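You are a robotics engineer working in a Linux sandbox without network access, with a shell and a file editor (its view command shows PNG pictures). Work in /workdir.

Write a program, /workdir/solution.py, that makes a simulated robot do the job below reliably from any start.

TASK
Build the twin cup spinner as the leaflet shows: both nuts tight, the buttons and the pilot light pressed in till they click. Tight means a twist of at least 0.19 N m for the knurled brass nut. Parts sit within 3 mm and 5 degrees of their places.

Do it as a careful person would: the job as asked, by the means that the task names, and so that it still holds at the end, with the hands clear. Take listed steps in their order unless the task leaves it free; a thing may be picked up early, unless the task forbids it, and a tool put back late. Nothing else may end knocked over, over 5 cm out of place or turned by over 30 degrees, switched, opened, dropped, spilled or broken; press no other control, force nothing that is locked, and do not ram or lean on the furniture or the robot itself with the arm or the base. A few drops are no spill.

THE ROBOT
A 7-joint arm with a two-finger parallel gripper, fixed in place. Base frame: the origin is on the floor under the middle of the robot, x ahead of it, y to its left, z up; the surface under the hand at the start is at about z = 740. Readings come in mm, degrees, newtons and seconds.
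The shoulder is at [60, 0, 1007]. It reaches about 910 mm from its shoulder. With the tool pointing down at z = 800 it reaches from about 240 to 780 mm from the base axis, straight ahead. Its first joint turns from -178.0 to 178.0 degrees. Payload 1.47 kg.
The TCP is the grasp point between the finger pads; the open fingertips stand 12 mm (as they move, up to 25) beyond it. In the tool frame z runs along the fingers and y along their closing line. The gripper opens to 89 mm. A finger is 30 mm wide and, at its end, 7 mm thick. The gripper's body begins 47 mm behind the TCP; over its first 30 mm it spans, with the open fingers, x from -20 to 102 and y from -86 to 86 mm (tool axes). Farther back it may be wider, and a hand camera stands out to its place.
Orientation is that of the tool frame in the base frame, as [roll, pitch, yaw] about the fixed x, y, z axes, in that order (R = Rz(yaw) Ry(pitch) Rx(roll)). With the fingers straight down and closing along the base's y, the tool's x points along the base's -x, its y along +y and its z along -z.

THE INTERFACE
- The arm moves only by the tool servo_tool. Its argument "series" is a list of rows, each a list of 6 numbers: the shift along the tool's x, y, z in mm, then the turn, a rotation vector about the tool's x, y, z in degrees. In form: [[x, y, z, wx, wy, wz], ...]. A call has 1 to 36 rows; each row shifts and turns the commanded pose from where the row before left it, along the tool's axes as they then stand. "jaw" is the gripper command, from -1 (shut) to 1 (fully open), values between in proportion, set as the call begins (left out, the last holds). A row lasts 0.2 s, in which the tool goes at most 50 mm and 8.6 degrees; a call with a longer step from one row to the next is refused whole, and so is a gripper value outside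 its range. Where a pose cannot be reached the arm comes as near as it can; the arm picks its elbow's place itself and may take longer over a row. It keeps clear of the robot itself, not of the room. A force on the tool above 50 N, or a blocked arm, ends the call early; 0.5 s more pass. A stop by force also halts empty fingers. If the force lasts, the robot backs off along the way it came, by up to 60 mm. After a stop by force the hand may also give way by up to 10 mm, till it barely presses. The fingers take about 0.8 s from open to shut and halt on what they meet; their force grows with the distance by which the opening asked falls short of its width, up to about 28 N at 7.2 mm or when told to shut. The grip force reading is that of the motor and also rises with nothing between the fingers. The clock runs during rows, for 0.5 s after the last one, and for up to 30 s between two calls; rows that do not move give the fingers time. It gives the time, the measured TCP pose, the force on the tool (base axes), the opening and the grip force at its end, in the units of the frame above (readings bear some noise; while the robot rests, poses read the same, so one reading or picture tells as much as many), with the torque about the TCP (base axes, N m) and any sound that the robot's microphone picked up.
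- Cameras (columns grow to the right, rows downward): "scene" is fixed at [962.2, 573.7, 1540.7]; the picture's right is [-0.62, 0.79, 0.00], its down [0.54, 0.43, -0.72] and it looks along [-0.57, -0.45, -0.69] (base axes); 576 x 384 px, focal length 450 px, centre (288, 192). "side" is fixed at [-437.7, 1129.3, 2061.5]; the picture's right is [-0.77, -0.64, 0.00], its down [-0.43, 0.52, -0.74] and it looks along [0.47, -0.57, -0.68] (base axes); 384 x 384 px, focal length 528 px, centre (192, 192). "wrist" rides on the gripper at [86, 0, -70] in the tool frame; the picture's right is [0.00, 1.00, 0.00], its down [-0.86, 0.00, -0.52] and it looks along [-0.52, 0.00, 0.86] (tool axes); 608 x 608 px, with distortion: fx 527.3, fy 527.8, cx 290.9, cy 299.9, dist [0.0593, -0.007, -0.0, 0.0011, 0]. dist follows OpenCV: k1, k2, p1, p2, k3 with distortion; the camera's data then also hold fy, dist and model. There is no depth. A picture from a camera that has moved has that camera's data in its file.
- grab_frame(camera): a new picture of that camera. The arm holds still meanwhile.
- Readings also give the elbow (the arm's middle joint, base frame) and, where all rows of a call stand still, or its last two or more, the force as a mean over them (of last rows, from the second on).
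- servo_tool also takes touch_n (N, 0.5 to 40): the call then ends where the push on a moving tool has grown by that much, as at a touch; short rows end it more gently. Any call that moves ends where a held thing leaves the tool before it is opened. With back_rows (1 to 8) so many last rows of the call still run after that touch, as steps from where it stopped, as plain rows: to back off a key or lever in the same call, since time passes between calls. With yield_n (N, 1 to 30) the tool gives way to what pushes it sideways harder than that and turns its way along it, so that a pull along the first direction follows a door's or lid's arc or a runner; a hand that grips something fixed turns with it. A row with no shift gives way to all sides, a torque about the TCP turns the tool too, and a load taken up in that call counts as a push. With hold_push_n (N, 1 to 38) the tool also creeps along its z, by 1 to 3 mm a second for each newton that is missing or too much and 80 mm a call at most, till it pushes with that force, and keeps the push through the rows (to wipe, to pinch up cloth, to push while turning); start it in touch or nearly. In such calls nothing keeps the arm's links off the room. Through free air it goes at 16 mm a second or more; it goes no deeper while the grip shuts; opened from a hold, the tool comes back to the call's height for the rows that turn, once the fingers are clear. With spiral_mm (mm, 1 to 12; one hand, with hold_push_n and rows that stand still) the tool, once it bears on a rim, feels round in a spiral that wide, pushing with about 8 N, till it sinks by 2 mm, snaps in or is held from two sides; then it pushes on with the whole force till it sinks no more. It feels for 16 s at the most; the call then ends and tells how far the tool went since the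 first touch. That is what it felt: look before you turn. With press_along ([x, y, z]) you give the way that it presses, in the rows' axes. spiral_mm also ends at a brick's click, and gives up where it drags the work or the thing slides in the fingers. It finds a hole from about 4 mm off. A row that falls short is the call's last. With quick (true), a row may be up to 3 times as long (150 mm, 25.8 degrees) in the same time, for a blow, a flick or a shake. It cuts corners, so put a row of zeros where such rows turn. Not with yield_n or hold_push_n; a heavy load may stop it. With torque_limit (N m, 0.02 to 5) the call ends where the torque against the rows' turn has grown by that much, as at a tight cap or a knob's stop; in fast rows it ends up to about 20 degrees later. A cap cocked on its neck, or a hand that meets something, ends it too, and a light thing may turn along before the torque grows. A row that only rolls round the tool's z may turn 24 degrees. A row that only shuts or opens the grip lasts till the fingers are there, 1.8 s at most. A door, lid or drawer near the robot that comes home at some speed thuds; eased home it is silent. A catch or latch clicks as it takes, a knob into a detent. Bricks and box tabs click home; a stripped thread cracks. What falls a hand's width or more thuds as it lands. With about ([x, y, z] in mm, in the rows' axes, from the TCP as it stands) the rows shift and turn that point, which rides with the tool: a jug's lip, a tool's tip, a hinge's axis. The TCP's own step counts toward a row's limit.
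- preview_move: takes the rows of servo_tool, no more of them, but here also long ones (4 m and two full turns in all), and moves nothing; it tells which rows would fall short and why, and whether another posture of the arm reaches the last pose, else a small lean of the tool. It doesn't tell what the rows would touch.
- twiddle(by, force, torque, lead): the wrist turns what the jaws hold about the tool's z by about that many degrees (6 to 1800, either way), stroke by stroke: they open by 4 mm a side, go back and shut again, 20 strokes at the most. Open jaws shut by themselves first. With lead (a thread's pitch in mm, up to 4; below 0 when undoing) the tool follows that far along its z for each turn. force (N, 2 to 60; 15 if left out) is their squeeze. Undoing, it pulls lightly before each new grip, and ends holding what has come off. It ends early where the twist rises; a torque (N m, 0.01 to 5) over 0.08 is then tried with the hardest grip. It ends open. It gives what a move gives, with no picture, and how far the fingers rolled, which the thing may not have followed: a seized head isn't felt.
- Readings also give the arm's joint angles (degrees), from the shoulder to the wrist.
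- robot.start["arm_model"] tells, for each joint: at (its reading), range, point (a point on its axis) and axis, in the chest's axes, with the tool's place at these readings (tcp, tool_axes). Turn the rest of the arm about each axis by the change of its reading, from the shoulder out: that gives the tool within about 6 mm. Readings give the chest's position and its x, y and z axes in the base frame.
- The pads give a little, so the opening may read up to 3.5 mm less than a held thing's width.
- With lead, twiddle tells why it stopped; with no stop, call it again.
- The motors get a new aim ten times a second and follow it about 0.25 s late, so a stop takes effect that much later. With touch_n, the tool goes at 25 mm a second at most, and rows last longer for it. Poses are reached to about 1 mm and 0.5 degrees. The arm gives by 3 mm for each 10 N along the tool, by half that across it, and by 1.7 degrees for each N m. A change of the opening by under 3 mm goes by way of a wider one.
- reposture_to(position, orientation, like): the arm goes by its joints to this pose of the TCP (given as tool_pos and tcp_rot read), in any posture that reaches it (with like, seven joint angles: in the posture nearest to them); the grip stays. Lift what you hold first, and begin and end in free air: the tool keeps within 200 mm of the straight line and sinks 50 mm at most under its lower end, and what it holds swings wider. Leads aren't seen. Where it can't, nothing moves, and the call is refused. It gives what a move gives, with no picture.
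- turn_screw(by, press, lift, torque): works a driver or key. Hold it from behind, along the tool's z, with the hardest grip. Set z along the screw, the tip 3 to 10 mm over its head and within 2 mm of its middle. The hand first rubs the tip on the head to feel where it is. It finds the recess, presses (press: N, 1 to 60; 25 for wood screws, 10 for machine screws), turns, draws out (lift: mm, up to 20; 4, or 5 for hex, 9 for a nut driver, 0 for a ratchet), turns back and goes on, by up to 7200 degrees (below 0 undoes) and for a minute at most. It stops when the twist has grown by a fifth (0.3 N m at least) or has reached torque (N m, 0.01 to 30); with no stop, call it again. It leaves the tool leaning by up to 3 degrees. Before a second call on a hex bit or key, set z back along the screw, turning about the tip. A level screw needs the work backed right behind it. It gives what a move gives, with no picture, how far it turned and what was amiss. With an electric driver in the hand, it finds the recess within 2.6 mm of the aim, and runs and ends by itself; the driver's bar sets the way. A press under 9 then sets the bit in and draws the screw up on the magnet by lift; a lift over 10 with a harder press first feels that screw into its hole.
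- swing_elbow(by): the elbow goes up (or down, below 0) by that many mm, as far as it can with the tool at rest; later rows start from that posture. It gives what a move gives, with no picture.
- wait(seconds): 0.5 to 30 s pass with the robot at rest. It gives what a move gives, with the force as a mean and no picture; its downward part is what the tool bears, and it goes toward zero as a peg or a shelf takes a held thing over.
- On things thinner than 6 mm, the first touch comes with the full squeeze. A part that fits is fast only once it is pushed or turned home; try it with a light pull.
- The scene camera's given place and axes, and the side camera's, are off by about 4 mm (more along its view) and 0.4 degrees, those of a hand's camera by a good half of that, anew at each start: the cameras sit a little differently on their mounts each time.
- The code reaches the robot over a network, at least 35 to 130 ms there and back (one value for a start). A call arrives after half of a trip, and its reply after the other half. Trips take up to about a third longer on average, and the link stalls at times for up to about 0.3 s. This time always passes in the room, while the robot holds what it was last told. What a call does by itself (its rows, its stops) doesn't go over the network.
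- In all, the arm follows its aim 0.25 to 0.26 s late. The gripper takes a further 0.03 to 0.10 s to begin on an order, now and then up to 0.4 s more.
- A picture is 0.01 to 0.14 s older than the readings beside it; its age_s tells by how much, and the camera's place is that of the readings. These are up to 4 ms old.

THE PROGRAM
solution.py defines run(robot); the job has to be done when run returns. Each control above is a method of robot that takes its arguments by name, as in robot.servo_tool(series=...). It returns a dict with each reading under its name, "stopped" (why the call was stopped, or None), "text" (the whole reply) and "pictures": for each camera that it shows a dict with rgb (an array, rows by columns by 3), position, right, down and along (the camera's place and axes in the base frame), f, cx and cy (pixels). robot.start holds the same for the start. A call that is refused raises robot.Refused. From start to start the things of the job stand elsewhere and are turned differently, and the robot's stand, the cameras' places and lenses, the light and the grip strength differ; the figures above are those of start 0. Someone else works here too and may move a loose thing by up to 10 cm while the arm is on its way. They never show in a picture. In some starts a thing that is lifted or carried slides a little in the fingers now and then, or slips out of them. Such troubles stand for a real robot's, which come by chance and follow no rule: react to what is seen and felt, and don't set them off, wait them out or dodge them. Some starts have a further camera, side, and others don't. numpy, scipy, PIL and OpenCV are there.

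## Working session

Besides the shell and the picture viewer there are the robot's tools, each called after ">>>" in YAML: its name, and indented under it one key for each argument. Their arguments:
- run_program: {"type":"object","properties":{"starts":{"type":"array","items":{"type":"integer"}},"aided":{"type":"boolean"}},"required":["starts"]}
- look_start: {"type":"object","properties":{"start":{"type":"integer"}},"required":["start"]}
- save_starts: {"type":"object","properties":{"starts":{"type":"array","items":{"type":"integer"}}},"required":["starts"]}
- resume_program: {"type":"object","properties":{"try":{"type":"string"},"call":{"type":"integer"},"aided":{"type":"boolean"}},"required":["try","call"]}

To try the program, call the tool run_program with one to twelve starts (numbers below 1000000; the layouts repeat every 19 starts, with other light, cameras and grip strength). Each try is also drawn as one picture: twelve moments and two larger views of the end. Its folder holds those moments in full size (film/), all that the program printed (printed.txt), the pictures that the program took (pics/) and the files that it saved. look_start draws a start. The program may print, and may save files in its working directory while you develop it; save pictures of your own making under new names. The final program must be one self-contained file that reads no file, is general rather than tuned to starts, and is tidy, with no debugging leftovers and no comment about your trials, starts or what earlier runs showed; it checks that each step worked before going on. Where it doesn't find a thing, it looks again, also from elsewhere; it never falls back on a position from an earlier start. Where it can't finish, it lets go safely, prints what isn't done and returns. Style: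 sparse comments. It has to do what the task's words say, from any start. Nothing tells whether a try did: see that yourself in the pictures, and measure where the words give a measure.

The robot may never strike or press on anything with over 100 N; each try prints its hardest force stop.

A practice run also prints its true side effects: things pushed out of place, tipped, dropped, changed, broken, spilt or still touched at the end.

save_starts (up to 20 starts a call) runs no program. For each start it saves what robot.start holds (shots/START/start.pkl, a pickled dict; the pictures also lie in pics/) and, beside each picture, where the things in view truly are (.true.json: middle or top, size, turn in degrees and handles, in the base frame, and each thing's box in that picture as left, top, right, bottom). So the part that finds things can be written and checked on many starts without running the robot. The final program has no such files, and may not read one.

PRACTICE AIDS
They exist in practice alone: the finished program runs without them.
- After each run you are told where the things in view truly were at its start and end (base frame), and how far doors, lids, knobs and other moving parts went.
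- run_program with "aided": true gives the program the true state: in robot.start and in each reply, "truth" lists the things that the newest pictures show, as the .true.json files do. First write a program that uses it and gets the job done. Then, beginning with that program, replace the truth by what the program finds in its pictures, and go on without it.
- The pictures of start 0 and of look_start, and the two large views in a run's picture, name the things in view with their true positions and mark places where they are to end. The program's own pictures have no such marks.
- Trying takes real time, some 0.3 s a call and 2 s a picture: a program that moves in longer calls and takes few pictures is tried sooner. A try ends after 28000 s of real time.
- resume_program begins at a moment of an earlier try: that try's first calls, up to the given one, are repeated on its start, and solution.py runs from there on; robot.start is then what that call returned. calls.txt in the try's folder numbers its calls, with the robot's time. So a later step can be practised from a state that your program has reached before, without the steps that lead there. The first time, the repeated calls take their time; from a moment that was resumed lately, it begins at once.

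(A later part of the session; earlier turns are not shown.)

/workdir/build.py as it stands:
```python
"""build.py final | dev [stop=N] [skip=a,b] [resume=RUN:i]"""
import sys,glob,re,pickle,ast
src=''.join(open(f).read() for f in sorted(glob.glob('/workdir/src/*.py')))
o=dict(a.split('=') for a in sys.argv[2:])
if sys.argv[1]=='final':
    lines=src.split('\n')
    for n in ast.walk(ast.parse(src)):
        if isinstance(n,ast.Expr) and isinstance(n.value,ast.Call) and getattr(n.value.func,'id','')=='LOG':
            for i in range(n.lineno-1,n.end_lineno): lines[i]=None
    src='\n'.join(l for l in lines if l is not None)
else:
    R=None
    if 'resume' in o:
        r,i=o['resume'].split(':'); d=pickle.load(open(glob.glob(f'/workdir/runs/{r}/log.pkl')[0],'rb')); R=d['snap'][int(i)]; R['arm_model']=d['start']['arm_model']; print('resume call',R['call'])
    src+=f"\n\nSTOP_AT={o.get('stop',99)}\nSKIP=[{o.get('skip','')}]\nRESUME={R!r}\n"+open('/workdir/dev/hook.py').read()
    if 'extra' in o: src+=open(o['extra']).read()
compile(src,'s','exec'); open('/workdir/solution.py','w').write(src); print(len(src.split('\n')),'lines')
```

```bash
cd /workdir && cat src/a_geom.py src/b_shape.py src/c_parts.py
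```

```text
"""Builds the twin cup spinner. Lengths are in mm, poses are 4 x 4 matrices."""
import collections
import contextlib
import functools
import itertools

import cv2
import numpy as np
from scipy.fft import fft2, fftfreq, ifft2
from scipy.optimize import least_squares
from scipy.spatial.transform import Rotation

X, Y, Z = np.eye(3)
norm = np.linalg.norm


# ---------------------------------------------------------------- geometry

def unit(v):
    v = np.asarray(v, float)
    return v / np.maximum(norm(v, axis=-1, keepdims=True), 1e-9)


def turn(axis, degrees):
    return Rotation.from_rotvec(unit(axis) * np.radians(degrees)).as_matrix()


def pose(p=(0, 0, 0), R=None):
    T = np.eye(4)
    T[:3, 3] = p
    if R is not None:
        T[:3, :3] = R
    return T


def inv(T):
    return pose(-T[:3, :3].T @ T[:3, 3], T[:3, :3].T)


def apply(T, points):
    return np.asarray(points, float) @ T[:3, :3].T + T[:3, 3]


def shifted(T, d):
    return pose(T[:3, 3] + d, T[:3, :3])


def rotvec(R):
    return Rotation.from_matrix(R).as_rotvec()


def small_pose(d):
    return pose(d[:3], Rotation.from_rotvec(d[3:6]).as_matrix())


def angle(a, b):
    return float(np.degrees(np.arccos(np.clip(unit(a) @ unit(b), -1, 1))))


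def swing(a, b):
    """The shortest turn that takes direction a to b."""
    axis = np.cross(a, b)
    if norm(axis) < 1e-6:
        axis = np.cross(a, X if abs(unit(a)[0]) < 0.9 else Y)
    return turn(axis, angle(a, b))


def frame_yz(y, z):
    z = unit(z)
    y = unit(y - (y @ z) * z)
    return np.column_stack([np.cross(y, z), y, z])


def heading(v):
    return float(np.degrees(np.arctan2(v[1], v[0])))


def wrap(degrees):
    return (degrees + 180) % 360 - 180


def ramp(x, zero, one):
    return np.clip((x - zero) / (one - zero), 0, 1)


def best(scored, count):
    return [item for _, item in sorted(scored, key=lambda row: -row[0])[:count]]


# ---------------------------------------------------------------- shapes

SHADED = ["steel", "purple", "grey", "pink"]


def box(xs, ys, zs, stuff, soft=0.0):
    """A box whose edges are rounded by soft."""
    low, high = np.sort([xs, ys, zs], 1).T.astype(float)
    return dict(T=pose((low + high) / 2), half=(high - low) / 2, slope=None, stuff=stuff, soft=soft)


def rod(radius, span, stuff, soft=0.0, at=(0, 0, 0), axis=Z):
    """A cylinder, or a cone for a pair of radii, over a span of its axis."""
    r0, r1 = np.broadcast_to(radius, 2)
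    half = np.array([r0 + r1, r0 + r1, span[1] - span[0]]) / 2
    T = pose(np.array(at) + axis * np.mean(span), swing(Z, axis))
    return dict(T=T, half=half, slope=(r1 - r0) / (2 * half[2]), stuff=stuff, soft=soft)


def walls(at, half, thick, zs, stuff, soft=0.0):
    (x, y), (a, b) = at, half
    return [side for s in (-1, 1) for side in (
        box((x + s * a, x + s * (a - thick)), (y - b, y + b), zs, stuff, soft),
        box((x - a + thick / 2, x + a - thick / 2), (y + s * b, y + s * (b - thick)), zs, stuff, soft))]


class Shape:
    """A union of boxes and rods, with points along its edges and over its skin."""

    def __init__(self, solids, pitch):
        self.solids, self.pitch = solids, pitch
        self.R = np.array([s["T"][:3, :3] for s in solids])
        self.p = np.array([s["T"][:3, 3] for s in solids])
        self.half = np.array([s["half"] for s in solids])
        self.round = np.array([s["slope"] is not None for s in solids])
        self.slope = np.array([s["slope"] or 0.0 for s in solids])
        self.soft = np.array([s["soft"] for s in solids])
        self.stuff = np.array([s["stuff"] for s in solids] + ["air"])
        self.edge, self.tangent, self.edge_of = self.gather(self.rims)
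        self.skin, self.normal, self.skin_of = self.gather(self.faces, lift=0.1)
        self.cloud = np.vstack([self.edge, self.skin])
        self.radius = norm(self.cloud, axis=1).max()

    def steps(self, half, pitch=None):
        n = max(1, int(round(2 * half / (pitch or self.pitch))))
        return ((np.arange(n) + 0.5) / n * 2 - 1) * half

    def ring(self, radius, pitch=None):
        a = self.steps(np.pi * max(radius, 2), pitch) / max(radius, 2)
        return np.column_stack([np.cos(a), np.sin(a), 0 * a])

    def rims(self, half, slope):
        if slope is not None:
            for z in (-half[2], half[2]):
                out = self.ring(half[0], min(self.pitch, half[0] / 2))
                yield out * (half[0] + slope * z) + z * Z, np.cross(Z, out)
            return
        for k, a, b in itertools.product(range(3), (-1, 1), (-1, 1)):
            along = np.eye(3)[k]
            yield np.outer(self.steps(half[k]), along) + np.roll([0, a, b], k) * half, along

    def faces(self, half, slope):
        pitch = 1.6 * self.pitch
        if slope is not None:
            out = self.ring(half[0], pitch)
            for z in self.steps(half[2], pitch):
                yield out * (half[0] + slope * z) + z * Z, unit(out - slope * Z)
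            for s in (-1, 1):
                middle = (half[0] + slope * s * half[2]) / 2
                for r in middle + self.steps(middle, pitch):
                    yield self.ring(r, pitch) * r + s * half[2] * Z, s * Z
            return
        for k, s in itertools.product(range(3), (-1, 1)):
            spans = [[s * half[j]] if j == k else self.steps(half[j], pitch) for j in range(3)]
            yield np.array(list(itertools.product(*spans))), s * np.eye(3)[k]

    def gather(self, source, lift=0.0):
        rows = [(apply(s["T"], p), np.broadcast_to(d, p.shape) @ s["T"][:3, :3].T, np.full(len(p), i))
                for i, s in enumerate(self.solids) for p, d in source(s["half"], s["slope"])]
        points, directions, owner = (np.concatenate(column) for column in zip(*rows))
        outside = self.distance(points + lift * directions) > (0.01 if lift else -0.1)
        return points[outside], directions[outside], owner[outside]

    def distance(self, points):
        """Signed distance of points from the shape."""
        local = (points[None] - self.p[:, None]) @ self.R
        d = np.abs(local) - self.half[:, None]
        rods = local[self.round]
        d[self.round, :, 0] = (norm(rods[..., :2], axis=2) - self.half[self.round, :1]
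                               - self.slope[self.round, None] * np.clip(rods[..., 2], -self.half[self.round, 2:],
                                                                        self.half[self.round, 2:]))
        d[self.round, :, 1] = -1e3
        return (norm(np.maximum(d, 0), axis=2) + np.minimum(d.max(2), 0)).min(0)

    def cast(self, eye, rays, shrink=0.0):
        """For each ray the distance to the first solid it meets, that solid (-1: none) and the face's axis."""
        o = (eye - self.p)[:, None] @ self.R
        d = rays @ self.R
        d[np.abs(d) < 1e-9] = 1e-9
        half = np.maximum(self.half - shrink, 1e-3)[:, None]
        near, far = (-np.sign(d) * half - o) / d, (np.sign(d) * half - o) / d
        k = self.round
        if k.any():
            o, d, slope = o[k], d[k], self.slope[k, None]
            r, dr = half[k, :, 0] + slope * o[..., 2], slope * d[..., 2]
            a = (d[..., :2] ** 2).sum(2) - dr ** 2
            b = (o[..., :2] * d[..., :2]).sum(2) - r * dr
            square = b * b - a * ((o[..., :2] ** 2).sum(2) - r * r)
            root = np.sqrt(np.maximum(square, 0))
            enter = np.where((a < 0) & (dr < 0), -1e9, (-b - root) / a)
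            near[k, :, 0] = near[k, :, 1] = np.where(square < 0, 1e9, enter)
            far[k, :, 0] = far[k, :, 1] = np.where((a < 0) & (dr > 0), 1e8, (-b + root) / a)
        first = near.max(2)
        first[(first > far.min(2)) | (first < 0)] = 1e9
        solid, ray = first.argmin(0), np.arange(len(rays))
        depth = first[solid, ray]
        return depth, np.where(depth < 1e9, solid, -1), near[solid, ray].argmax(1)

    def hides(self, eye, points, shrink=0.08):
        return self.cast(eye, unit(points - eye), shrink)[0] < norm(points - eye, axis=1) - 0.3

    def outline(self, eye, pixel):
        """The edges that show from the eye: points, tangents, the stuff on both sides and their solids."""
        rows = [(self.edge, self.tangent, self.edge_of)]
        for i in np.flatnonzero(self.round & (self.half[:, 2] > 0.3)):
            o, (r, _, h), slope = (eye - self.p[i]) @ self.R[i], self.half[i], self.slope[i]
            cosine = (r + slope * o[2]) / max(norm(o[:2]), 1e-6)
            for s in (-1, 1) if abs(cosine) < 1 else ():
                a = np.arctan2(o[1], o[0]) + s * np.arccos(cosine)
                out = np.array([np.cos(a), np.sin(a), 0])
                p = (r * out + np.outer(self.steps(h), Z + slope * out)) @ self.R[i].T + self.p[i]
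                rows.append((p, np.tile(self.R[i] @ unit(Z + slope * out), (len(p), 1)), np.full(len(p), i)))
        points, tangents, owner = (np.concatenate(column) for column in zip(*rows))
        seen = ~self.hides(eye, points)
        points, tangents, owner = points[seen], tangents[seen], owner[seen]
        rays = unit(points - eye)
        aside = unit(np.cross(rays, tangents))
        across = 1.5 * pixel * aside
        (d0, s0, f0), (d1, s1, f1) = (self.cast(eye, unit(rays + s * across)) for s in (-1, 1))
        sides = np.column_stack([self.stuff[s0], self.stuff[s1]])
        close = [self.stuff[self.cast(eye, unit(rays + s * across))[1]] for s in (-0.15, 0.15)]
        border = (sides[:, 0] != sides[:, 1]) & (close[0] != close[1])
        crease = (sides[:, 0] == sides[:, 1]) & np.isin(sides[:, 0], SHADED) & ((f0 != f1) | (np.abs(d0 - d1) > 6))
        real = border | crease
        points = points - (self.soft[owner] * self.bulge(points, owner, aside))[:, None] * aside
        return points[real], tangents[real], sides[real], owner[real]

    def bulge(self, points, owner, aside):
        """How far sharp edges stand out past ones rounded by 1, seen from the side."""
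        local = np.einsum("ni,nij->nj", points - self.p[owner], self.R[owner])
        corner = np.sign(local)
        corner[self.round[owner], :2] = unit(local[self.round[owner], :2])
        reach = np.einsum("nij,nj,ni->n", self.R[owner], corner, aside)
        return reach - np.clip(reach, -1, 1)


# ---------------------------------------------------------------- models
# The work frame lies on the board under the plate, with x away from the robot and y toward the motors.

TABLE, PLATE_TOP, STUD_TOP = -12.0, 6.0, 118.0
SIDES = (-1, 1)

PLATE = Shape([box((-105, 105), (-137, 155), (0, PLATE_TOP), "plate")] + [solid for s in SIDES for solid in (
    *walls((42 * s, 118), (26.3, 13.3), 2.5, (PLATE_TOP, 49), "black"),
    *walls((42 * s, -12), (24.4, 8.3), 2.7, (PLATE_TOP, 20), "black"),
    *walls((42 * s, -86), (30.7, 43.8), 2.7, (PLATE_TOP, 11), "black"),
    box((17 * s, 67 * s), (106, 130), (PLATE_TOP, 37), "black"),
    rod(3, (PLATE_TOP, STUD_TOP), "steel", at=(84 * s, 124, 0)))], 5)

RACKS = Shape([box((-3, 113), ys, (0, 33), "wood") for ys in ((-198, -184), (-312, -298))]
              + [box((-64, -46), (y - 5, y + 5), (0, 17), "wood") for y in (-195, -255, -315, -375)]
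              + [rod(r, (0, 8), "wood", at=(-155, y, 0)) for r, y in ((11, 110), (13, 170), (13, 230))]
              + [rod(3, (0, 22), "wood", at=(-80, y, 0)) for y in (320, 380)], 8)

FURNITURE = Shape([box((-200, 140), (-421, 421), (TABLE, 0), "wood"), box((-450, 430), (-750, -690), (TABLE, 700), "wall")]
                  + [box((172 + 15 * k, 430), (-310, 190), (TABLE, 15 + 23 * k), "card") for k in range(13)], 60)

MOTOR = Shape([box((-22, -2), (-23, 23), (-26, 26), "steel", 2),
               rod(13.5, (-38, -22), "brass", 3, at=(0, 0, 4), axis=X),
               rod(3, (-2, 12), "steel", at=(0, 0, 2), axis=X),
               box((12, 16), (-9.45, 9.45), (-7.2, 8), "black"),
               box((12, 38), (-9.45, 9.45), (-7.2, -4.5), "black")]
              + [box((12, 38), (6.7 * s, 9.45 * s), (-7.2, 8), "black") for s in SIDES], 3)

TUBE = Shape([rod(6.92, (-47, 47), "steel")] + [rod(4.3, (47 * s - 0.05, 47 * s + 0.05), "hole") for s in SIDES], 3.5)

HOOD = Shape([box((-26.5, 26.5), (-100, 100), (46, 49), "purple"),
              box((-26.5, -23.5), (-100, 100), (-49, 49), "purple"),
              box((23.5, 26.5), (-100, 100), (16.5, 49), "purple"),
              box((-22.3, 22.3), (-100.05, -99.95), (-12, 18), "label")]
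             + [box((23.5, 26.5), ys, (-49, 49), "purple") for ys in ((-100, -49), (-35, 35), (49, 100))]
             + [box((-26.5, 26.5), (97 * s, 100 * s), (-49, 49), "purple") for s in SIDES]
             + [rod(r, (48.95, 49.05), "hole", at=(0, y, 0))
                for r, y in ((3.6, -84), (8.1, -38), (6.1, 0), (8.1, 38), (3.6, 84))], 6)

# Polished brass mirrors the colours around it, so close up a nut is known by its outline alone.
NUT, PLAIN_NUT = (Shape([rod(12.45, (-2.9, 7), stuff), rod(7, (-7, -2.9), stuff)]
                        + [rod(3.7, (7 * s - 0.05, 7 * s + 0.05), "hole") for s in SIDES], 2) for stuff in ("brass", "steel"))

BUTTON = Shape([rod(7.8, (-11, -3.5), "black", 1), rod(10.65, (-3.5, 4.9), "steel"), rod(8.85, (4.9, 9.7), "red", 1.2)], 1.8)

PILOT = Shape([rod(5.7, (-11, -3.1), "black", 1), rod(8.25, (-3.1, 5.1), "steel"), rod(6.35, (5.1, 10), "green", 1.3)], 1.5)

POST = Shape([box((-5, 5), (-20.9, 20.9), (-23, 15.4), "grey")]
             + [box((-5, 5), ys, (-23, 22.4), "grey") for ys in ((-20.9, -14.5), (-7.5, 7.5), (14.5, 20.9))], 2.3)

ROLLER = Shape([rod(3, (-5.8, 5.8), "steel")] + [rod(8.9, span, "yellow", 1.2) for span in ((5.8, 13.5), (-13.5, -5.8))], 1.8)

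PAN = Shape([box((-39.8, 39.8), (-26.9, 26.9), (-8, -5.3), "pink", 3.8),
             *walls((0, 0), (39.8, 26.9), 2.8, (-5.4, 8.2), "pink", 1)], 4)

FOAM_ARM = Shape([box((-5.9, 5.9), (-5.9, 5.9), (-105, -80), "steel"), rod(10.9, (-80, 34.4), "white"),
                  rod(23.8, (34.4, 94.2), "orange"), rod((23.8, 18.7), (94.2, 105), "orange")], 3.5)


def fingertip(width):
    """How far the fingertips stand beyond the TCP."""
    return np.sqrt(55 ** 2 - (width / 2 - 8.9) ** 2) - 29.9


@functools.lru_cache(None)
def fingers(width):
    h, t = width / 2, fingertip(width)
    return Shape([solid for s in SIDES for solid in (
        box((-15, 15), (s * h, s * (h + 7)), (t - 39, t), "black"),
        box((-11, 11), (s * h, s * (h + 13)), (t - 39, t - 15), "black"),
        box((-17, 17), (s * (h + 2), s * (h + 19)), (t - 56, t - 38), "black"),
        box((-19, 19), (s * (h + 2), s * (h + 35)), (-48, t - 55), "black"))], 4)


PALM = Shape([box((-22, 104), (-86, 86), (-77, -47), "black"), box((-45, 125), (-86, 86), (-180, -77), "black")], 9)
```

```bash
cd /workdir && cat src/f_kin.py src/h_plan.py
```

```text
# ---------------------------------------------------------------- the arm

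STRAIGHT_ELBOW = 23


class Kinematics:
    def __init__(self, start):
        model = start["arm_model"]
        chest = pose(start["chest position"], np.array(start["chest axes"], float).T)
        self.at = np.radians(model["at"])
        self.low, self.high = np.radians(model["range"]).T
        self.points = apply(chest, model["point"])
        self.axes = unit(np.array(model["axis"]) @ chest[:3, :3].T)
        axes = np.array(model["tool_axes"], float)
        self.tool = chest @ pose(model["tcp"], frame_yz(axes[1], axes[2]))

    def forward(self, q):
        """Tool poses, joint points and joint axes for rows of joint angles."""
        n = len(q)
        R, p = np.tile(np.eye(3), (n, 1, 1)), np.zeros((n, 3))
        points, axes = np.zeros((n, 7, 3)), np.zeros((n, 7, 3))
        for j, (point, axis) in enumerate(zip(self.points, self.axes)):
            points[:, j], axes[:, j] = R @ point + p, R @ axis
            K = np.cross(np.eye(3), axis)
            a = (q[:, j] - self.at[j])[:, None, None]
            R = R @ (np.eye(3) + np.sin(a) * K + (1 - np.cos(a)) * (K @ K))
            p = points[:, j] - R @ point
        T = np.tile(np.eye(4), (n, 1, 1))
        T[:, :3, :3], T[:, :3, 3] = R, p
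        return T @ self.tool, points, axes

    def elbow_up(self, goals):
        wrist = goals[:, :3, 3] - 245 * goals[:, :3, 2] - self.points[0]
        q = np.tile(np.radians([0.0, 10, 0, 105, 0, 65, 0]), (len(goals), 1))
        q[:, 0] = np.arctan2(wrist[:, 1], wrist[:, 0])
        D = self.forward(q)[0][:, :3, :3].transpose(0, 2, 1) @ goals[:, :3, :3]
        q[:, 6] = np.arctan2(D[:, 1, 0] - D[:, 0, 1], D[:, 0, 0] + D[:, 1, 1])
        return q

    def solve(self, goals, seed=None, spare=4):
        """Joint angles for tool poses, and which of the poses are reached with some degrees to spare."""
        goals = np.array(goals, float).reshape(-1, 4, 4)
        q = self.elbow_up(goals) if seed is None else np.array(np.broadcast_to(seed, (len(goals), 7)))
        low, high = self.low + np.radians(spare), self.high - np.radians(spare)
        low[3], high[3] = np.radians(STRAIGHT_ELBOW + 2 * spare), self.high[3] - np.radians(spare / 4)
        ease = np.array([1, 1, 0.35, 1, 1, 1, 1])
        for _ in range(22):
            T, points, axes = self.forward(q)
            miss = np.hstack([(goals[:, :3, 3] - T[:, :3, 3]) / 300,
                              rotvec(goals[:, :3, :3] @ T[:, :3, :3].transpose(0, 2, 1))])
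            if np.abs(miss).max() < 5e-4:
                break
            J = np.concatenate([np.cross(axes, T[:, None, :3, 3] - points) / 300, axes], 2) * ease[:, None]
            step = (J @ np.linalg.solve(J.transpose(0, 2, 1) @ J + 1e-3 * np.eye(6), miss[..., None]))[..., 0] * ease
            step *= np.minimum(1, 0.5 / np.maximum(np.abs(step).max(1, keepdims=True), 1e-9))
            q = np.clip(q + step, low, high)
        return q, (np.abs(miss).max(1) < 4e-3) & (np.abs(q[:, 2]) < np.radians(60))

    def strain(self, q):
        """Grows as joints near their limits, the elbow or the wrist straightens or the arm turns back toward the mast."""
        spare = np.degrees(np.minimum(q - self.low, self.high - q))
        shoulder, _, _, elbow, _, wrist, roll = np.degrees(q)
        return np.maximum(0, [*(14 - spare), (50 - elbow) / 2, 20 - wrist, (shoulder - 90) / 2, abs(roll) / 25]).sum()

    def underside(self, q):
        """Points on the lower side of the forearm and the wrist."""
        T, points, _ = self.forward(q)
        chain = np.concatenate([np.linspace(points[:, 3], points[:, 5], 8, axis=1),
                                np.linspace(points[:, 5], T[:, :3, 3] - 180 * T[:, :3, 2], 3, axis=1)], 1)
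        around = 62 * unit([d for d in itertools.product((-1, 0, 1), (-1, 0, 1), (-1, 0)) if any(d)])
        return (chain[:, :, None] + around).reshape(len(q), -1, 3)


STILL = [[0.0] * 6]


class Trouble(Exception):
    """A step went wrong and may be tried anew."""


class Refusal(Trouble):
    """The robot did not take a call."""


def between(a, b, share):
    spin = Rotation.from_rotvec(share * rotvec(b[:3, :3] @ a[:3, :3].T)).as_matrix()
    return pose(a[:3, 3] + share * (b[:3, 3] - a[:3, 3]), spin @ a[:3, :3])


def gap(a, b):
    return norm(b[:3, 3] - a[:3, 3]), np.degrees(norm(rotvec(b[:3, :3] @ a[:3, :3].T)))


def paced(path, step):
    """One pose for each row along a path, easing in and out."""
    lengths = [max(d / step, a / min(8.0, step / 3.5), 1e-6) for d, a in map(gap, path, path[1:])]
    ends, marks = np.r_[0, np.cumsum(lengths)], [0.0]
    while marks[-1] < ends[-1]:
        marks.append(marks[-1] + min(1, 0.25 + 0.5 * np.sqrt(min(marks[-1], ends[-1] - marks[-1]))))
    places = np.interp(np.array(marks[1:]) * ends[-1] / marks[-1], ends, np.arange(len(path))) - 1e-9
    return [between(path[int(at)], path[int(at) + 1], at % 1) for at in places]


def as_rows(poses):
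    steps = [inv(a) @ b for a, b in zip(poses, poses[1:])]
    return [[*D[:3, 3].tolist(), *np.degrees(rotvec(D[:3, :3])).tolist()] for D in steps]


class Arm:
    """The robot, moved by poses of the work frame."""

    def __init__(self, robot):
        self.robot, self.reading = robot, robot.start
        self.kinematics = Kinematics(robot.start)
        self.camera = Camera(robot.start["pictures"]["wrist"], self.measured)
        self.commanded = self.measured
        self.opening = 88.0
        self.heard = ""

    @property
    def measured(self):
        return pose(self.reading["tool_pos"], Rotation.from_euler("xyz", self.reading["tcp_rot"], degrees=True).as_matrix())

    @property
    def tool(self):
        return inv(self.camera.work) @ self.measured

    @property
    def aim(self):
        return inv(self.camera.work) @ self.commanded

    @property
    def shoulder(self):
        return apply(inv(self.camera.work), self.kinematics.points[0])

    @property
    def joints(self):
        return np.radians(self.reading["joint angles"])

    @property
    def width(self):
        return self.reading["width"]

    @property
    def holding(self):
        return self.width > 1.2

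    def height_over(self, T):
        return self.tool[2, 3] - T[2, 3]

    def solve(self, poses, **options):
        return self.kinematics.solve(self.camera.work @ np.array(poses), **options)

    def underside(self, q):
        return apply(inv(self.camera.work), self.kinematics.underside(q))

    def ask(self, control, **arguments):
        try:
            return getattr(self.robot, control)(**arguments)
        except self.robot.Refused as refusal:
            raise Refusal(f"{control} was refused: {refusal}")

    def can_follow(self, path):
        return "fall short" not in self.ask("preview_move", series=as_rows([self.aim, *path]))["text"]

    def call(self, control, **arguments):
        self.reading = self.ask(control, **arguments)
        self.heard += self.reading["text"]
        return self.reading["stopped"]

    def feel(self, control, **arguments):
        """A call in which the robot finds its own way."""
        stopped = self.call(control, **arguments)
        self.commanded = self.measured
        return stopped

    def follow(self, path, step, **options):
        poses = [self.commanded] + [self.camera.work @ T for T in paced([self.aim, *path], step)]
        for first in range(0, len(poses) - 1, 36):
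            some = poses[first:first + 37]
            stopped = self.call("servo_tool", series=as_rows(some), **options)
            self.commanded = some[-1]
            if stopped and "as was asked" in stopped:
                way = unit(some[-1][:3, 3] - some[0][:3, 3])
                self.commanded = shifted(some[-1], way * (way @ (self.measured[:3, 3] - some[-1][:3, 3])))
                return True
            if stopped or gap(self.commanded, self.measured)[0] > 15:
                self.commanded = self.measured
                raise Trouble(stopped or "the arm fell short")
        return False

    def move(self, goal, step=20):
        if max(gap(self.aim, goal)) > 0.01:
            self.follow([goal], step)

    def home_in(self, goal, point):
        """Nudges the hand till a point that rides with it stands over its goal; the joints move in small steps."""
        for k in range(8):
            miss = (apply(goal, point) - apply(self.tool, point)) * (1, 1, 0)
            if norm(miss) < 0.25 + 0.03 * k:
                break
            ahead = (apply(self.aim, point) - apply(goal, point)) * (1, 1, 0)
            lean = pose(point, turn(turn(Z, 137 * k) @ X, 0.12 * min(k, 1))) @ pose(-point)
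            self.move(shifted(goal @ lean, 0.6 * (ahead + miss)))

    def touch(self, goal, force, step=1.0):
        """Goes straight toward the goal; tells whether it met something."""
        return self.follow([goal], step, touch_n=force)

    def bear_down(self, **options):
        self.feel("servo_tool", series=STILL * 10, hold_push_n=6, press_along=(-self.measured[2, :3]).tolist(), **options)

    def twist(self, degrees, limit):
        """Turns the hand clockwise about the vertical; tells whether the twist against it rose to the limit."""
        down = -self.commanded[2, :3]
        stopped = self.call("servo_tool", series=[[0, 0, 0, *(4 * down).tolist()]] * (degrees // 4), torque_limit=limit)
        self.commanded = self.measured if stopped else self.commanded @ pose(R=turn(down, degrees))
        if stopped and "torque grew" not in stopped:
            raise Trouble(stopped)
        return bool(stopped)

    def open(self, width):
        if abs(width - self.opening) > 0.5:
            self.opening = width
            self.call("servo_tool", series=STILL * 3, jaw=float(np.clip(width / 44 - 1, -1, 1)))

    def reposture(self, goal):
        T = self.camera.work @ goal
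        self.call("reposture_to", position=T[:3, 3].tolist(), like=np.degrees(self.solve([goal])[0][0]).tolist(),
                  orientation=Rotation.from_matrix(T[:3, :3]).as_euler("xyz", degrees=True).tolist())
        self.commanded = T
        if self.reading["stopped"]:
            self.commanded = self.measured
            raise Trouble(self.reading["stopped"])

    def picture(self):
        self.call("wait", seconds=0.5)
        return View(self.robot.grab_frame(camera="wrist")["pictures"]["wrist"], self.camera, self.measured, self.width)


# ---------------------------------------------------------------- planning

TUCKED = np.radians([np.nan, -25, 0, 128, 0, 77, np.nan])

# Fingertip poses for pushing a thing at the origin along x: upright, leaning past a wall, and raking from afar.
PUSHERS = ([pose(-15 * X, S @ FLIP) for S in HALF]
           + [pose(-7 * X, S @ QUARTERS[1] @ FLIP) @ pose(8 * X, turn(Y, -15)) for S in HALF]
           + [pose(-back * X, turn(Y, lean + 180)) @ pose(15 * X) for lean, back in ((25, 8), (40, 16), (40, 38))])

Option = collections.namedtuple("Option", "cost opening T")
Move = collections.namedtuple("Move", "start grip opening target final")


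class Planner:
    """Chooses grips, viewpoints and ways over a relief, and over a ceiling where it can; shunned poses have failed."""

    def __init__(self, arm, relief, shunned, ceiling=TABLE):
        self.arm, self.relief, self.shunned = arm, relief, shunned
        self.tight, self.easy, self.near, self.wide = (relief.grown(margin) for margin in (1, 4, 8, 20))
        self.lofty = Relief(np.maximum(self.wide.z, ceiling))

    def jaws(self, T, width, least):
        """The cost of having the hand at a pose, and the widest opening that it has room for."""
        if self.near.room(apply(T, PALM_SWEPT)) > 4:
            for cost, relief, play in ((0, self.easy, 18), (4, self.easy, 10), (12, self.easy, 6),
                                       (20, self.tight, 10), (32, self.tight, 6)):
                play = min(play, 88 - round(width))
                if relief.room(apply(T, swept(round(width), play))) > least:
                    return cost, width + play
        return np.inf, 0

    def distrust(self, poses):
        return sum(50 * (norm((poses - T)[:, :3, 3], axis=1) < 30) * (norm((poses - T)[:, :3, :3], axis=(1, 2)) < 0.5)
                   for T in self.shunned)

    def rate(self, poses, widths, rise, least=0.8):
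        """Costs (infinite where the hand cannot go) and openings for tool poses."""
        lean = np.degrees(np.arccos(np.clip(-poses[:, 2, 2], -1, 1)))
        slope = np.degrees(np.arcsin(np.clip(np.abs(poses[:, 2, 1]), 0, 1)))
        lowest = (poses[:, 2, 3] + fingertip(widths) * poses[:, 2, 2] - 15 * np.abs(poses[:, 2, 0])
                  - (widths / 2 + 7) * np.abs(poses[:, 2, 1]))
        costs, openings = np.full(len(poses), np.inf), np.zeros(len(poses))
        rows = np.flatnonzero((lean < 62) & (lowest > TABLE + least))
        if len(rows):
            q, reached = self.arm.solve(poses[rows])
            for nearby in (poses[rows] @ pose(-STANDOFF * Z), pose(rise * Z) @ poses[rows]):
                reached &= self.arm.solve(nearby, seed=q, spare=2)[1]
            reached &= self.wide.room(self.arm.underside(q)) > 10
            for i, joints in zip(rows[reached], q[reached]):
                cost, openings[i] = self.jaws(poses[i], widths[i], least)
                costs[i] = cost + 0.5 * lean[i] + slope[i] * (0.5 if slope[i] < 36 else 3) + self.arm.kinematics.strain(joints)
        return costs + self.distrust(poses), openings

    def options(self, kind, T, grips, rise=70, least=0.8):
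        """For each grip that suits a part at T: its cost, the opening, and the part's pose turned to match."""
        turned = np.array([T @ pose(R=S) for S in kind.turns])
        poses = np.array([turned @ grip.T for grip in grips.values()]).reshape(-1, 4, 4)
        widths = np.repeat([grip.width for grip in grips.values()], len(turned))
        costs, openings = (a.reshape(-1, len(turned)) for a in self.rate(poses, widths, rise, least))
        return {key: Option(row.min(), opening[row.argmin()], turned[row.argmin()])
                for key, row, opening in zip(grips, costs, openings) if row.min() < np.inf}

    def leeway(self):
        """How far level ground reaches around each place."""
        z = self.relief.z
        level = (cv2.morphologyEx(z, cv2.MORPH_GRADIENT, np.ones((3, 3))) < 0.5) & (z < 1)
        level &= on_table(np.dstack(np.indices(z.shape)) + Relief.CORNER, 0)
        return Relief(cv2.distanceTransform(level.astype(np.uint8), cv2.DIST_L2, 5))

    def free_spots(self, cloud, turns, origin, away):
        """Level places well within reach, at least away mm from the origin, and the turns in which a part fits there."""
        radius = norm(cloud[:, :2], axis=1).max()
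        spots = np.mgrid[-200:220:5, -500:620:5, 0:1].reshape(3, -1).T.astype(float)
        spots[:, 2], room = self.relief.under(spots), self.leeway.under(spots)
        air = Relief(cv2.distanceTransform((self.relief.z < 25).astype(np.uint8), cv2.DIST_L2, 5)).under(spots)
        reach, trip = (norm((spots - p)[:, :2], axis=1) for p in (self.arm.shoulder, origin))
        score = (np.minimum(room, radius + 60) + 0.6 * np.minimum(air, 140) - 0.06 * trip
                 - 0.3 * np.abs(reach - 490) - np.maximum(0, reach - 680) - 0.25 * norm(to_middle(spots), axis=1))
        score[(room < min(radius, 30) + 8) | (trip < away)] = -np.inf
        while score.max() > -np.inf:
            spot = spots[score.argmax()]
            spins = [S for S in turns if self.leeway.under(spot + cloud @ S.T).min() > 7]
            if spins:
                yield spot, spins
            score[norm(spots - spot, axis=1) < (50 if spins else 25)] = -np.inf

    @staticmethod
    def usable(kind, up, grips):
        """The grips that suit a part lying on open ground with this side up."""
        ups = up @ kind.turns
        floor = (kind.shape.cloud @ up).min()

        def suits(grip):
            x, y, z, height = (ups @ grip.T[:3]).T
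            palm = height - 47 * z + np.minimum(104 * x, -22 * x) - 86 * np.abs(y)
            tips = height + fingertip(grip.width) * z - 15 * np.abs(x) - (grip.width / 2 + 10) * np.abs(y)
            return np.any((z < -0.48) & (palm > floor + 4) & (tips > floor + 0.3))
        return {key: grip for key, grip in grips.items() if suits(grip)}

    def staging(self, kind, up, tilt, takes, onward, *whence):
        """A move to a free spot, where the part settles from a tilt with this side up, ready for an onward grip."""
        grips = self.usable(kind, tilt @ up, {key: kind.grips[key] for key in takes})
        grips = {key: grips[key] for key in best([(-takes[key].cost - grips[key].cost, key) for key in grips], 12)}
        onward, R = self.usable(kind, up, onward), swing(up, Z) @ tilt.T
        cloud = kind.shape.cloud @ R.T
        sink = (cloud[:, 2].min() - (kind.shape.cloud @ up).min()) * Z
        turns = SAME if kind.round and abs(R[2, 2]) > 0.99 else SPIN[::2]
        for spot, spins in itertools.islice(self.free_spots(cloud, turns, *whence), 12 if grips else 0):
            moves, rated = [], []
            for S in spins:
                target = pose(spot - cloud[:, 2].min() * Z, S @ R)
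                puts = self.options(kind, target, grips, least=0.3)
                costs = {key: takes[key].cost + puts[key].cost + grips[key].cost for key in puts}
                moves += [(costs[key], key, puts[key].T, shifted(target @ pose(R=tilt), sink))
                          for key in sorted(costs, key=costs.get)[:1]]
            for cost, key, target, settled in sorted(moves, key=lambda row: row[0]):
                if len(rated) < 4:
                    further = [option.cost + onward[k].cost for k, option in self.options(kind, settled, onward).items()]
                    rated += [(-cost - min(further), (key, target))] if further else []
            if rated:
                return best(rated, 1)[0]
        return None

    def transfer(self, kind, T, place=None):
        """The next move that brings a part nearer to its place, or else out of the way."""
        def move(key, target, final):
            return Move(takes[key].T, every[key], takes[key].opening, target, final)

        onward = every = dict(enumerate(kind.grips))
        takes = self.options(kind, T, every)
        if place and takes:
            fitting = {key: grip for key, grip in every.items()
                       if grip.cost < MAKESHIFT and (kind is not nut or grip.T[2, 2] < -0.9 and grip.cost < 6)}
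            puts = self.options(kind, place.goal, fitting, place.entry + 25, least=0.3)
            for key in best([(-takes[key].cost - puts[key].cost - every[key].cost, key) for key in takes if key in puts], 1):
                return move(key, puts[key].T, True)
            onward = {key: every[key] for key in puts}
        rests = list(kind.rests)
        while rests and onward and takes:
            nearer = [up for up in rests if self.usable(kind, up, onward)]
            for tilt, up in itertools.product(kind.tilts, nearer):
                staged = self.staging(kind, up, tilt, takes, onward, T[:3, 3], 0 if place else 170)
                if staged:
                    return move(*staged, False)
            rests = [up for up in rests if not any(up is done for done in nearer)]
            onward = {key: grip for tilt, up in itertools.product(kind.tilts, nearer)
                      for key, grip in self.usable(kind, tilt @ up, every).items()}
        return None

    def vacant(self, kind, T):
        return on_table(T[:3, 3], 25) and self.relief.room(apply(T, kind.shape.cloud)) > -1.5

    def shoves(self, kind, T):
        """Strokes of the shut fingers against a part, each with where it should slide to, the most promising first."""
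        cloud = kind.shape.cloud @ T[:3, :3].T
        spread = np.mean(norm(cloud[:, :2], axis=1) ** 2)
        beside = Planner(self.arm, self.relief.plus([(kind.shape, T)]), self.shunned)
        shares, found = (0, -0.75, 0.75) if kind.shape.radius > 30 else (0,), []
        for S, share, length in itertools.product(SPIN[::2], shares, (30, 40 + kind.shape.radius / 2)):
            ahead, aside, _ = (cloud @ S).T
            offset = share * (aside.max() if share > 0 else -aside.min())
            contact = T[:3, 3] + S @ (ahead[np.abs(aside - offset) < 10].min(), offset, 0)
            moved = T
            for _ in range(5):
                lever = np.cross(Z, apply(moved @ inv(T), contact) - moved[:3, 3])
                spin = length / 5 * lever @ S[:, 0] / (spread + lever @ lever)
                moved = pose(moved[:3, 3] + length / 5 * S[:, 0] - spin * lever, turn(Z, np.degrees(spin)) @ moved[:3, :3])
            if not self.vacant(kind, moved):
                continue
            strokes = []
            for pusher in PUSHERS:
                stroke = np.array([pose(contact + s * S[:, 0], S) @ pusher @ pose(-fingertip(0) * Z)
                                   for s in np.linspace(-14, length, 5)])
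                stroke[:, 2, 3] += 2 - min(self.easy.room(apply(at, swept(0, 6))) for at in stroke)
                cost = self.rate(stroke, np.zeros(5), STANDOFF)[0].max() + beside.rate(stroke[:1], np.zeros(1), STANDOFF)[0][0]
                if cost < np.inf and apply(stroke[0], fingers(0).edge)[:, 2].min() < T[2, 3] + cloud[:, 2].max() - 6:
                    strokes.append((-cost, stroke[[0, -1]]))
            promise = self.leeway.under(moved[:3, 3]) - 0.3 * abs(norm((moved[:3, 3] - self.arm.shoulder)[:2]) - 490)
            found += [(promise, (stroke, moved)) for stroke in best(strokes, 1)]
        return best(found, len(found))

    def headroom(self, relief, poses, q, load=()):
        hand = np.vstack([fingers(round(max(self.arm.width, 0))).edge[::2], PALM.cloud[::2], *load])
        points = hand @ poses[:, :3, :3].transpose(0, 2, 1) + poses[:, None, :3, 3]
        return min(relief.room(points).min(), relief.room(self.arm.underside(q)).min())

    def inland(self, load):
        """The pose nearest to the middle of the bench that a load can go to straight and low."""
        start, ends = self.arm.aim, []
        for yaw in (0, -25, 25, -50, 50):
            poses = np.linspace(start, shifted(start, turn(Z, yaw) @ to_middle(start[:3, 3])), 16)
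            for T, q, reached in zip(poses, *self.arm.solve(poses, seed=self.arm.joints)):
                if not reached or q[5] < np.radians(15) or self.headroom(self.near, T[None], q[None], load) < 8:
                    break
                ends.append((-norm(to_middle(T[:3, 3])) - 0.4 * gap(start, T)[0], T))
        return best(ends, 1)[0] if ends else start

    def ladder(self, T, heights, seed):
        """A pose raised to each of the heights, or as far as the arm reaches, with its joint angles."""
        poses = np.array([T] + [shifted(T, max(0, height - T[2, 3]) * Z) for height in heights])
        q, reached = self.arm.solve(poses, seed=seed, spare=1)
        return [(poses[k], q[k]) for k in np.cumsum(np.cumprod(reached[1:]))]

    def way(self, goal, load):
        """A pose over the start, and legs from there to one over the goal, along which the joints turn evenly."""
        arm, start = self.arm, self.arm.aim
        low = min(start[2, 3], goal[2, 3])
        if not load and norm((goal - start)[:2, 3]) > 200:
            low = max(low, 160)
        heights = low + np.array([0, 15, 30, 50, 70, 90, 110, 135, 160, 200, 250, 300])
        rungs = list(zip(self.ladder(start, heights, arm.joints), self.ladder(goal, heights, arm.solve([goal], spare=1)[0])))
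        for relief, tuck, ((first, a), (last, b)) in itertools.product((self.lofty, self.wide, self.near), (0, 0.3, 1), rungs):
            stops = [a, *(q + tuck * np.nan_to_num(TUCKED - q) for q in (a, b) if tuck), b]
            q = np.vstack([np.linspace(p, n, 25 + 24 * int(np.degrees(abs(n[0] - p[0])) / 55))[1:] for p, n in zip(stops, stops[1:])])
            across = inv(arm.camera.work) @ arm.kinematics.forward(q)[0]
            if self.headroom(relief, across, q, load) > 12:
                return first, np.array([*across[:-1], last]).reshape(-1, 24, 4, 4)
        raise Trouble("there is no free way")

    def viewpoint(self, target, distances, slants, earlier=(), radius=0, broadside=(0, 0, 0)):
        """A tool pose that shows the target, near the present one and from a side not yet seen."""
        mount, outward = self.arm.camera.mount, heading(target - self.arm.shoulder)
        rows = list(itertools.product(enumerate(distances), range(-150, 151, 30), (-14, 0, 15, 31, 48, 66)))
        poses = np.array([pose(target, turn(Z, outward + yaw) @ turn(Y, -pitch) @ FLIP)
                          @ pose(-mount[:3, 3] - distance * mount[:3, :3] @ (0, -0.1, 1)) for (_, distance), yaw, pitch in rows])
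        q, reached = self.arm.solve(poses)
        eyes = (poses @ mount)[:, :3, 3]
        sights = unit(eyes - target)
        slant = np.degrees(np.arccos(sights[:, 2]))
        lines = target + sights[:, None] * np.arange(radius + 8, 160, 3)[:, None]
        cost = (np.array([12 * k for (k, _), _, _ in rows]) + np.degrees(np.abs(q - self.arm.joints)).max(1) / 8
                + 1.5 * np.abs(slant - np.clip(slant, *slants)) - 70 * np.minimum(np.abs(sights @ broadside), 0.5)
                + 80 * (self.near.room(lines) < 0) + self.distrust(poses))
        if earlier:
            cost -= [min(60, *(angle(sight, view.eye - target) for view in earlier))
                     + min(gap(T, view.tool)[1] for view in earlier) / 6 for sight, T in zip(sights, poses)]
        for relief, i in itertools.product((self.lofty, self.wide), np.flatnonzero(reached)[np.argsort(cost[reached])]):
            if self.headroom(relief, poses[i:i + 1], q[i:i + 1]) > 25:
                return poses[i]
        raise Trouble("there is no place to look from")
```

```bash
cd /workdir && cat src/e_kinds.py
```

```text
# ---------------------------------------------------------------- kinds of parts

SPIN = [turn(Z, a) for a in range(0, 360, 15)]
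SAME, HALF, QUARTERS, FLIP = SPIN[:1], SPIN[::12], SPIN[::6], turn(X, 180)
SPIN_AND_FLIP = SPIN + [FLIP @ S for S in SPIN]

STANDOFF = 50
MAKESHIFT = 120  # grips of this cost only serve to bring a part to a better spot

Grip = collections.namedtuple("Grip", "T width cost")


def grips(centres, axes, width, depths, offsets=(0,), cost=0.0):
    """Ways to take a part across an axis; depths are those of the fingertips past the centre, the best first."""
    return [Grip(pose(centre, frame_yz(axis, turn(axis, pitch) @ (-X if abs(axis[2]) > 0.1 else -Z)))
                 @ pose((offset, 0, depth - fingertip(width))), width, cost + 5 * k + abs(offset))
            for centre, axis, pitch, (k, depth), offset
            in itertools.product(centres, axes, range(0, 360, 15), enumerate(depths), offsets)]


def bezel_grips(height, width):
    return (grips([(0, 0, height)], [Y], width, (3.8, 5.5), (0, -5, 5, -9, 9))
            + grips([(0, 0, height)], [Y], width, (2, 0.5), (0, -5, 5, -9, 9, -12, 12), cost=MAKESHIFT)
            + grips([(0, 0, -0.6)], [Z, -Z], 21, (5, 2, -1), (0, -9, 9), cost=MAKESHIFT))


@functools.lru_cache(None)
def swept(width, play):
    """Points of the fingers as they come in open and shut on a part."""
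    return np.vstack([fingers(width).cloud, fingers(width + play // 2).edge, fingers(width + play).cloud]
                     + [fingers(width + play).edge - back * Z for back in (12, 30, STANDOFF)])


PALM_SWEPT = np.vstack([PALM.cloud, PALM.edge - STANDOFF * Z])


class Kind:
    """turns leave a part the same and lookalikes nearly so; rests point up once it has settled from up to tilt degrees."""

    def __init__(self, name, shape, turns, rests, grips, marks=(), lookalikes=(), flat_top=False, tilt=0, close_up=None):
        self.name, self.shape, self.turns, self.rests, self.all_grips = name, shape, np.array(turns), unit(rests), grips
        self.marks, self.lookalikes, self.flat_top, self.close_up = marks, lookalikes, flat_top, close_up or shape
        self.tilts = [turn(Y, a) for a in sorted(range(-tilt, tilt + 1, 15), key=abs)]
        self.round = len(turns) >= len(SPIN)

    def grips(self):
        def clear(grip):
            points = apply(grip.T, swept(round(grip.width) + 2, 16))
            return (PALM.distance(apply(inv(grip.T), self.shape.edge)).min() > 3
                    and self.shape.distance(points[norm(points, axis=1) < self.shape.radius + 9]).min() > 0.3)
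        return list(filter(clear, self.all_grips))

    def attitudes(self):
        if self.round or self.shape.radius > 100:
            ups = [turn(Y, a) @ Z for a in range(0, 181, 30)]
        else:
            ups = [unit(up) for up in itertools.product((0, 1, -1), repeat=3) if any(up)]
        distinct = {}
        for R in (S @ swing(up, Z) for up in ups for S in SPIN):
            distinct.setdefault(min(map(tuple, np.round(R @ self.turns + 1e-4, 2).reshape(-1, 9).tolist())), R)
        return list(distinct.values())

    def nearest(self, T, goal):
        """The pose that equals T by symmetry and is turned most like the goal."""
        R = T[:3, :3] @ self.turns
        R = R[(R * goal[:3, :3]).sum((1, 2)).argmax()]
        return pose(T[:3, 3], swing(goal[:3, 2], R[:, 2]) @ goal[:3, :3] if self.round else R)

    def levelled(self, T):
        """The pose tipped onto the nearest side that the part can rest on."""
        up = max((self.rests @ self.turns).reshape(-1, 3), key=lambda up: T[2, :3] @ up)
        return pose(T[:3, 3], swing(T[:3, :3] @ up, Z) @ T[:3, :3])

    def apart(self, T, goal):
        R = self.nearest(T, goal)[:3, :3] @ goal[:3, :3].T
        return norm(T[:3, 3] - goal[:3, 3]), np.degrees(norm(rotvec(R)))


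motor = Kind("motor", MOTOR, SAME, [Z, Y, -Y, X, -Z],
             grips([(-12, 0, 15)], [Y, -Y], 46, (12, 7, 3), (0, -6, 6))
             + grips([(-12, 0, 0), (-12, 0, -15)], [Y, -Y], 46, (8, 4), cost=20)
             + grips([(-12, 18 * a, 21 * b) for a in SIDES for b in SIDES], [X, -X], 20, (9, 6, 3), cost=60)
             + grips([(-12, y, 0) for y in (-12, 0, 12)], [Z, -Z], 52, (8, 3), cost=60)
             + grips([(-30, 0, 4)], [turn(X, a) @ Y for a in range(0, 360, 30)], 27, (5,), (-10, 10), cost=MAKESHIFT),
             marks=("brass", "black"), lookalikes=[turn(X, a) for a in (90, 180, 270)])
tube = Kind("spacer tube", TUBE, SPIN_AND_FLIP, [Z, X],
            grips([(0, 0, 36)], [Y], 14, (12, 8, 4.5), (0, -6, 6, -12, 12))
            + grips([(0, 0, z) for z in (0, 18, 36)], [Y], 14, (5, 1), cost=MAKESHIFT),
            flat_top=True)
hood = Kind("hood", HOOD, SAME, [Z, -Z, Y, -Y, -X, X],
            grips([(0, 0, 36)], [X, -X], 53, (14, 8), (0, -20, 20))
            + grips([(0, y, 36 * s) for y in (-45, 0, 45) for s in SIDES], [X, -X], 53, (14,), cost=40)
            + grips([(0, 80 * a, 30 * b) for a in SIDES for b in SIDES], [X, -X], 53, (22, 14), cost=MAKESHIFT)
            + grips([(0, 98.5 * s, -45) for s in SIDES], [Y, -Y], 3, (13,), cost=MAKESHIFT)
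            + grips([(0, 98.5 * s, -49) for s in SIDES], [Y, -Y], 3, (15,), (-7, 7), cost=MAKESHIFT + 15)
            + grips([(0, 98.5 * s, -49) for s in SIDES], [Y, -Y], 3, (17.5,), (-12.5, 12.5), cost=MAKESHIFT + 40),
            flat_top=True, lookalikes=[turn(Z, 180), FLIP, turn(Y, 180)])
nut = Kind("nut", NUT, SPIN, [Z, X, -Z],
           grips([(0, 0, 2)], [Y], 25.2, (5.5, 3.5), (0, -5, 5, -10, 10))
           + grips([(0, 0, 0)], [Z, -Z], 14, (7, 4, 0), (0, -8, 8), cost=10)
           + grips([(0, 0, 2)], [Y], 25.2, (3.5, 1), (0, -5, 5, -10, 10, -13, 13), cost=MAKESHIFT),
           marks=("brass",), lookalikes=[FLIP], flat_top=True, tilt=30, close_up=PLAIN_NUT)
button = Kind("button", BUTTON, SPIN, [Z, X, -Z], bezel_grips(0.8, 21), marks=("red", "black"), tilt=15)
pilot = Kind("pilot light", PILOT, SPIN, [Z, X, -Z], bezel_grips(1.2, 17), marks=("green", "black"), tilt=15)
post = Kind("roller post", POST, HALF, [Z, X, Y, -Z],
            grips([(0, 0, 9)], [X], 10, (12, 7)) + grips([(0, 0, 10)], [Y], 42, (12, 7, 3), (0, -12, 12), cost=8)
            + grips([(0, 0, -10)], [Y], 42, (7, 3), (0, -12, 12), cost=20)
            + grips([(0, 0, -9), (0, 10, 0)], [X, -X], 10, (12, 7), cost=20),
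            flat_top=True, lookalikes=[turn(X, a) for a in (90, 180, 270)])
roller = Kind("roller", ROLLER, SPIN_AND_FLIP, [X, Z],
              grips([(0, 0, 0)], [Z], 26.8, (7, 4), (0, -7, 7)) + grips([(0, 0, 0)], [Z], 26.8, (0,), (0, -12, 12), cost=40)
              + grips([(0, 0, 9.7)], [Y], 18, (4, 2), (0, -9, 9), cost=MAKESHIFT),
              marks=("yellow",), tilt=30)
pan = Kind("drip pan", PAN, HALF, [Z, -Z, X],
           grips([(0, 0, 2)], [Y], 54, (3.3, 1), (0, -10, 10)) + grips([(0, 0, 2)], [X], 80, (3.3,), (0, -12, 12), cost=60)
           + grips([(28, 0, 0), (-28, 0, 0)], [Y], 54, (4, 1), (0, -10, 10), cost=40),
           marks=("pink",), lookalikes=[FLIP], flat_top=True, tilt=60)
foam_arm = Kind("foam arm", FOAM_ARM, QUARTERS, [X],
                grips([(0, 0, -38)], [S @ Y for S in SPIN[:6]], 21.8, (8, 5))
                + grips([(0, 0, 56)], [S @ Y for S in SPIN[:6]], 47.6, (10,), cost=40)
                + grips([(0, 0, 0)], [S @ Y for S in SPIN[:6]], 21.8, (8, 4), cost=40),
                marks=("orange",), lookalikes=[turn(Z, a) for a in (30, 60)])

# How far a fastener stands over its seat before it is tightened or pressed.
PROUD = {nut: 6.0, button: 1.2, pilot: 1.2}


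class Place:
    """Where a part belongs; it is guided over the last entry mm, by the part at another place if it has a host."""

    def __init__(self, kind, at, R, entry, host=None):
        self.kind, self.T, self.entry, self.host = kind, pose(at, R), entry, host
        self.part, self.tries = None, 0

    def holds(self, T):
        """Whether a part at T sits here; a fastener may still stand proud."""
        proud = np.clip(T[2, 3] - self.T[2, 3], 0, PROUD.get(self.kind, 0))
        distance, twist = self.kind.apart(shifted(T, -proud * Z), self.T)
        return distance < 2.6 and twist < (10 if self.kind in PROUD else 4.5)

    @property
    def goal(self):
        if self.host is None or self.host.part is None:
            return self.T
        host = self.host.kind.nearest(self.host.part.T, self.host.T)
        mate = apply(self.T, (0, 0, -92)) if self.kind is foam_arm else self.T[:3, 3]
        moved = (apply(host @ inv(self.host.T), mate) - mate) * (1, 1, 0)
        yaw = heading((host[:3, :3] @ self.host.T[:3, :3].T)[:, 0]) if self.kind is roller else 0
        return pose(self.T[:3, 3] + moved, turn(Z, yaw) @ self.T[:3, :3])


def leaflet():
    upright, across, lying = np.eye(3), turn(Z, -90), turn(X, 90)
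    motors = [Place(motor, (-42 * s, 106, 62), across, 13) for s in SIDES]
    cover = Place(hood, (0, 124, 55), across, 112)
    posts = [Place(post, (-42 * s, -12, 29), across, 14) for s in SIDES]
    return [*motors,
            *(Place(tube, (-84 * s, 124, 53), upright, 112) for s in SIDES),
            cover,
            *(Place(nut, (-84 * s, 124, 111), upright, 14) for s in SIDES),
            Place(pilot, (0, 124, 107.1), upright, 8, cover),
            *(Place(button, (-38 * s, 124, 107.6), upright, 8, cover) for s in SIDES),
            *posts,
            *(Place(roller, (host.T[0, 3] - 11 * s, -12, 47.5), lying, 13, host) for host in posts for s in SIDES),
            *(Place(pan, (-42 * s, -86, 14), across, 5) for s in SIDES),
            *(Place(foam_arm, (host.T[0, 3], -16.7, 64), lying, 13, host) for host in motors)]
```

```bash
cd /workdir && cp -r src dev/src_bak_020 && python3 build.py dev
```

```text
2052 lines
```

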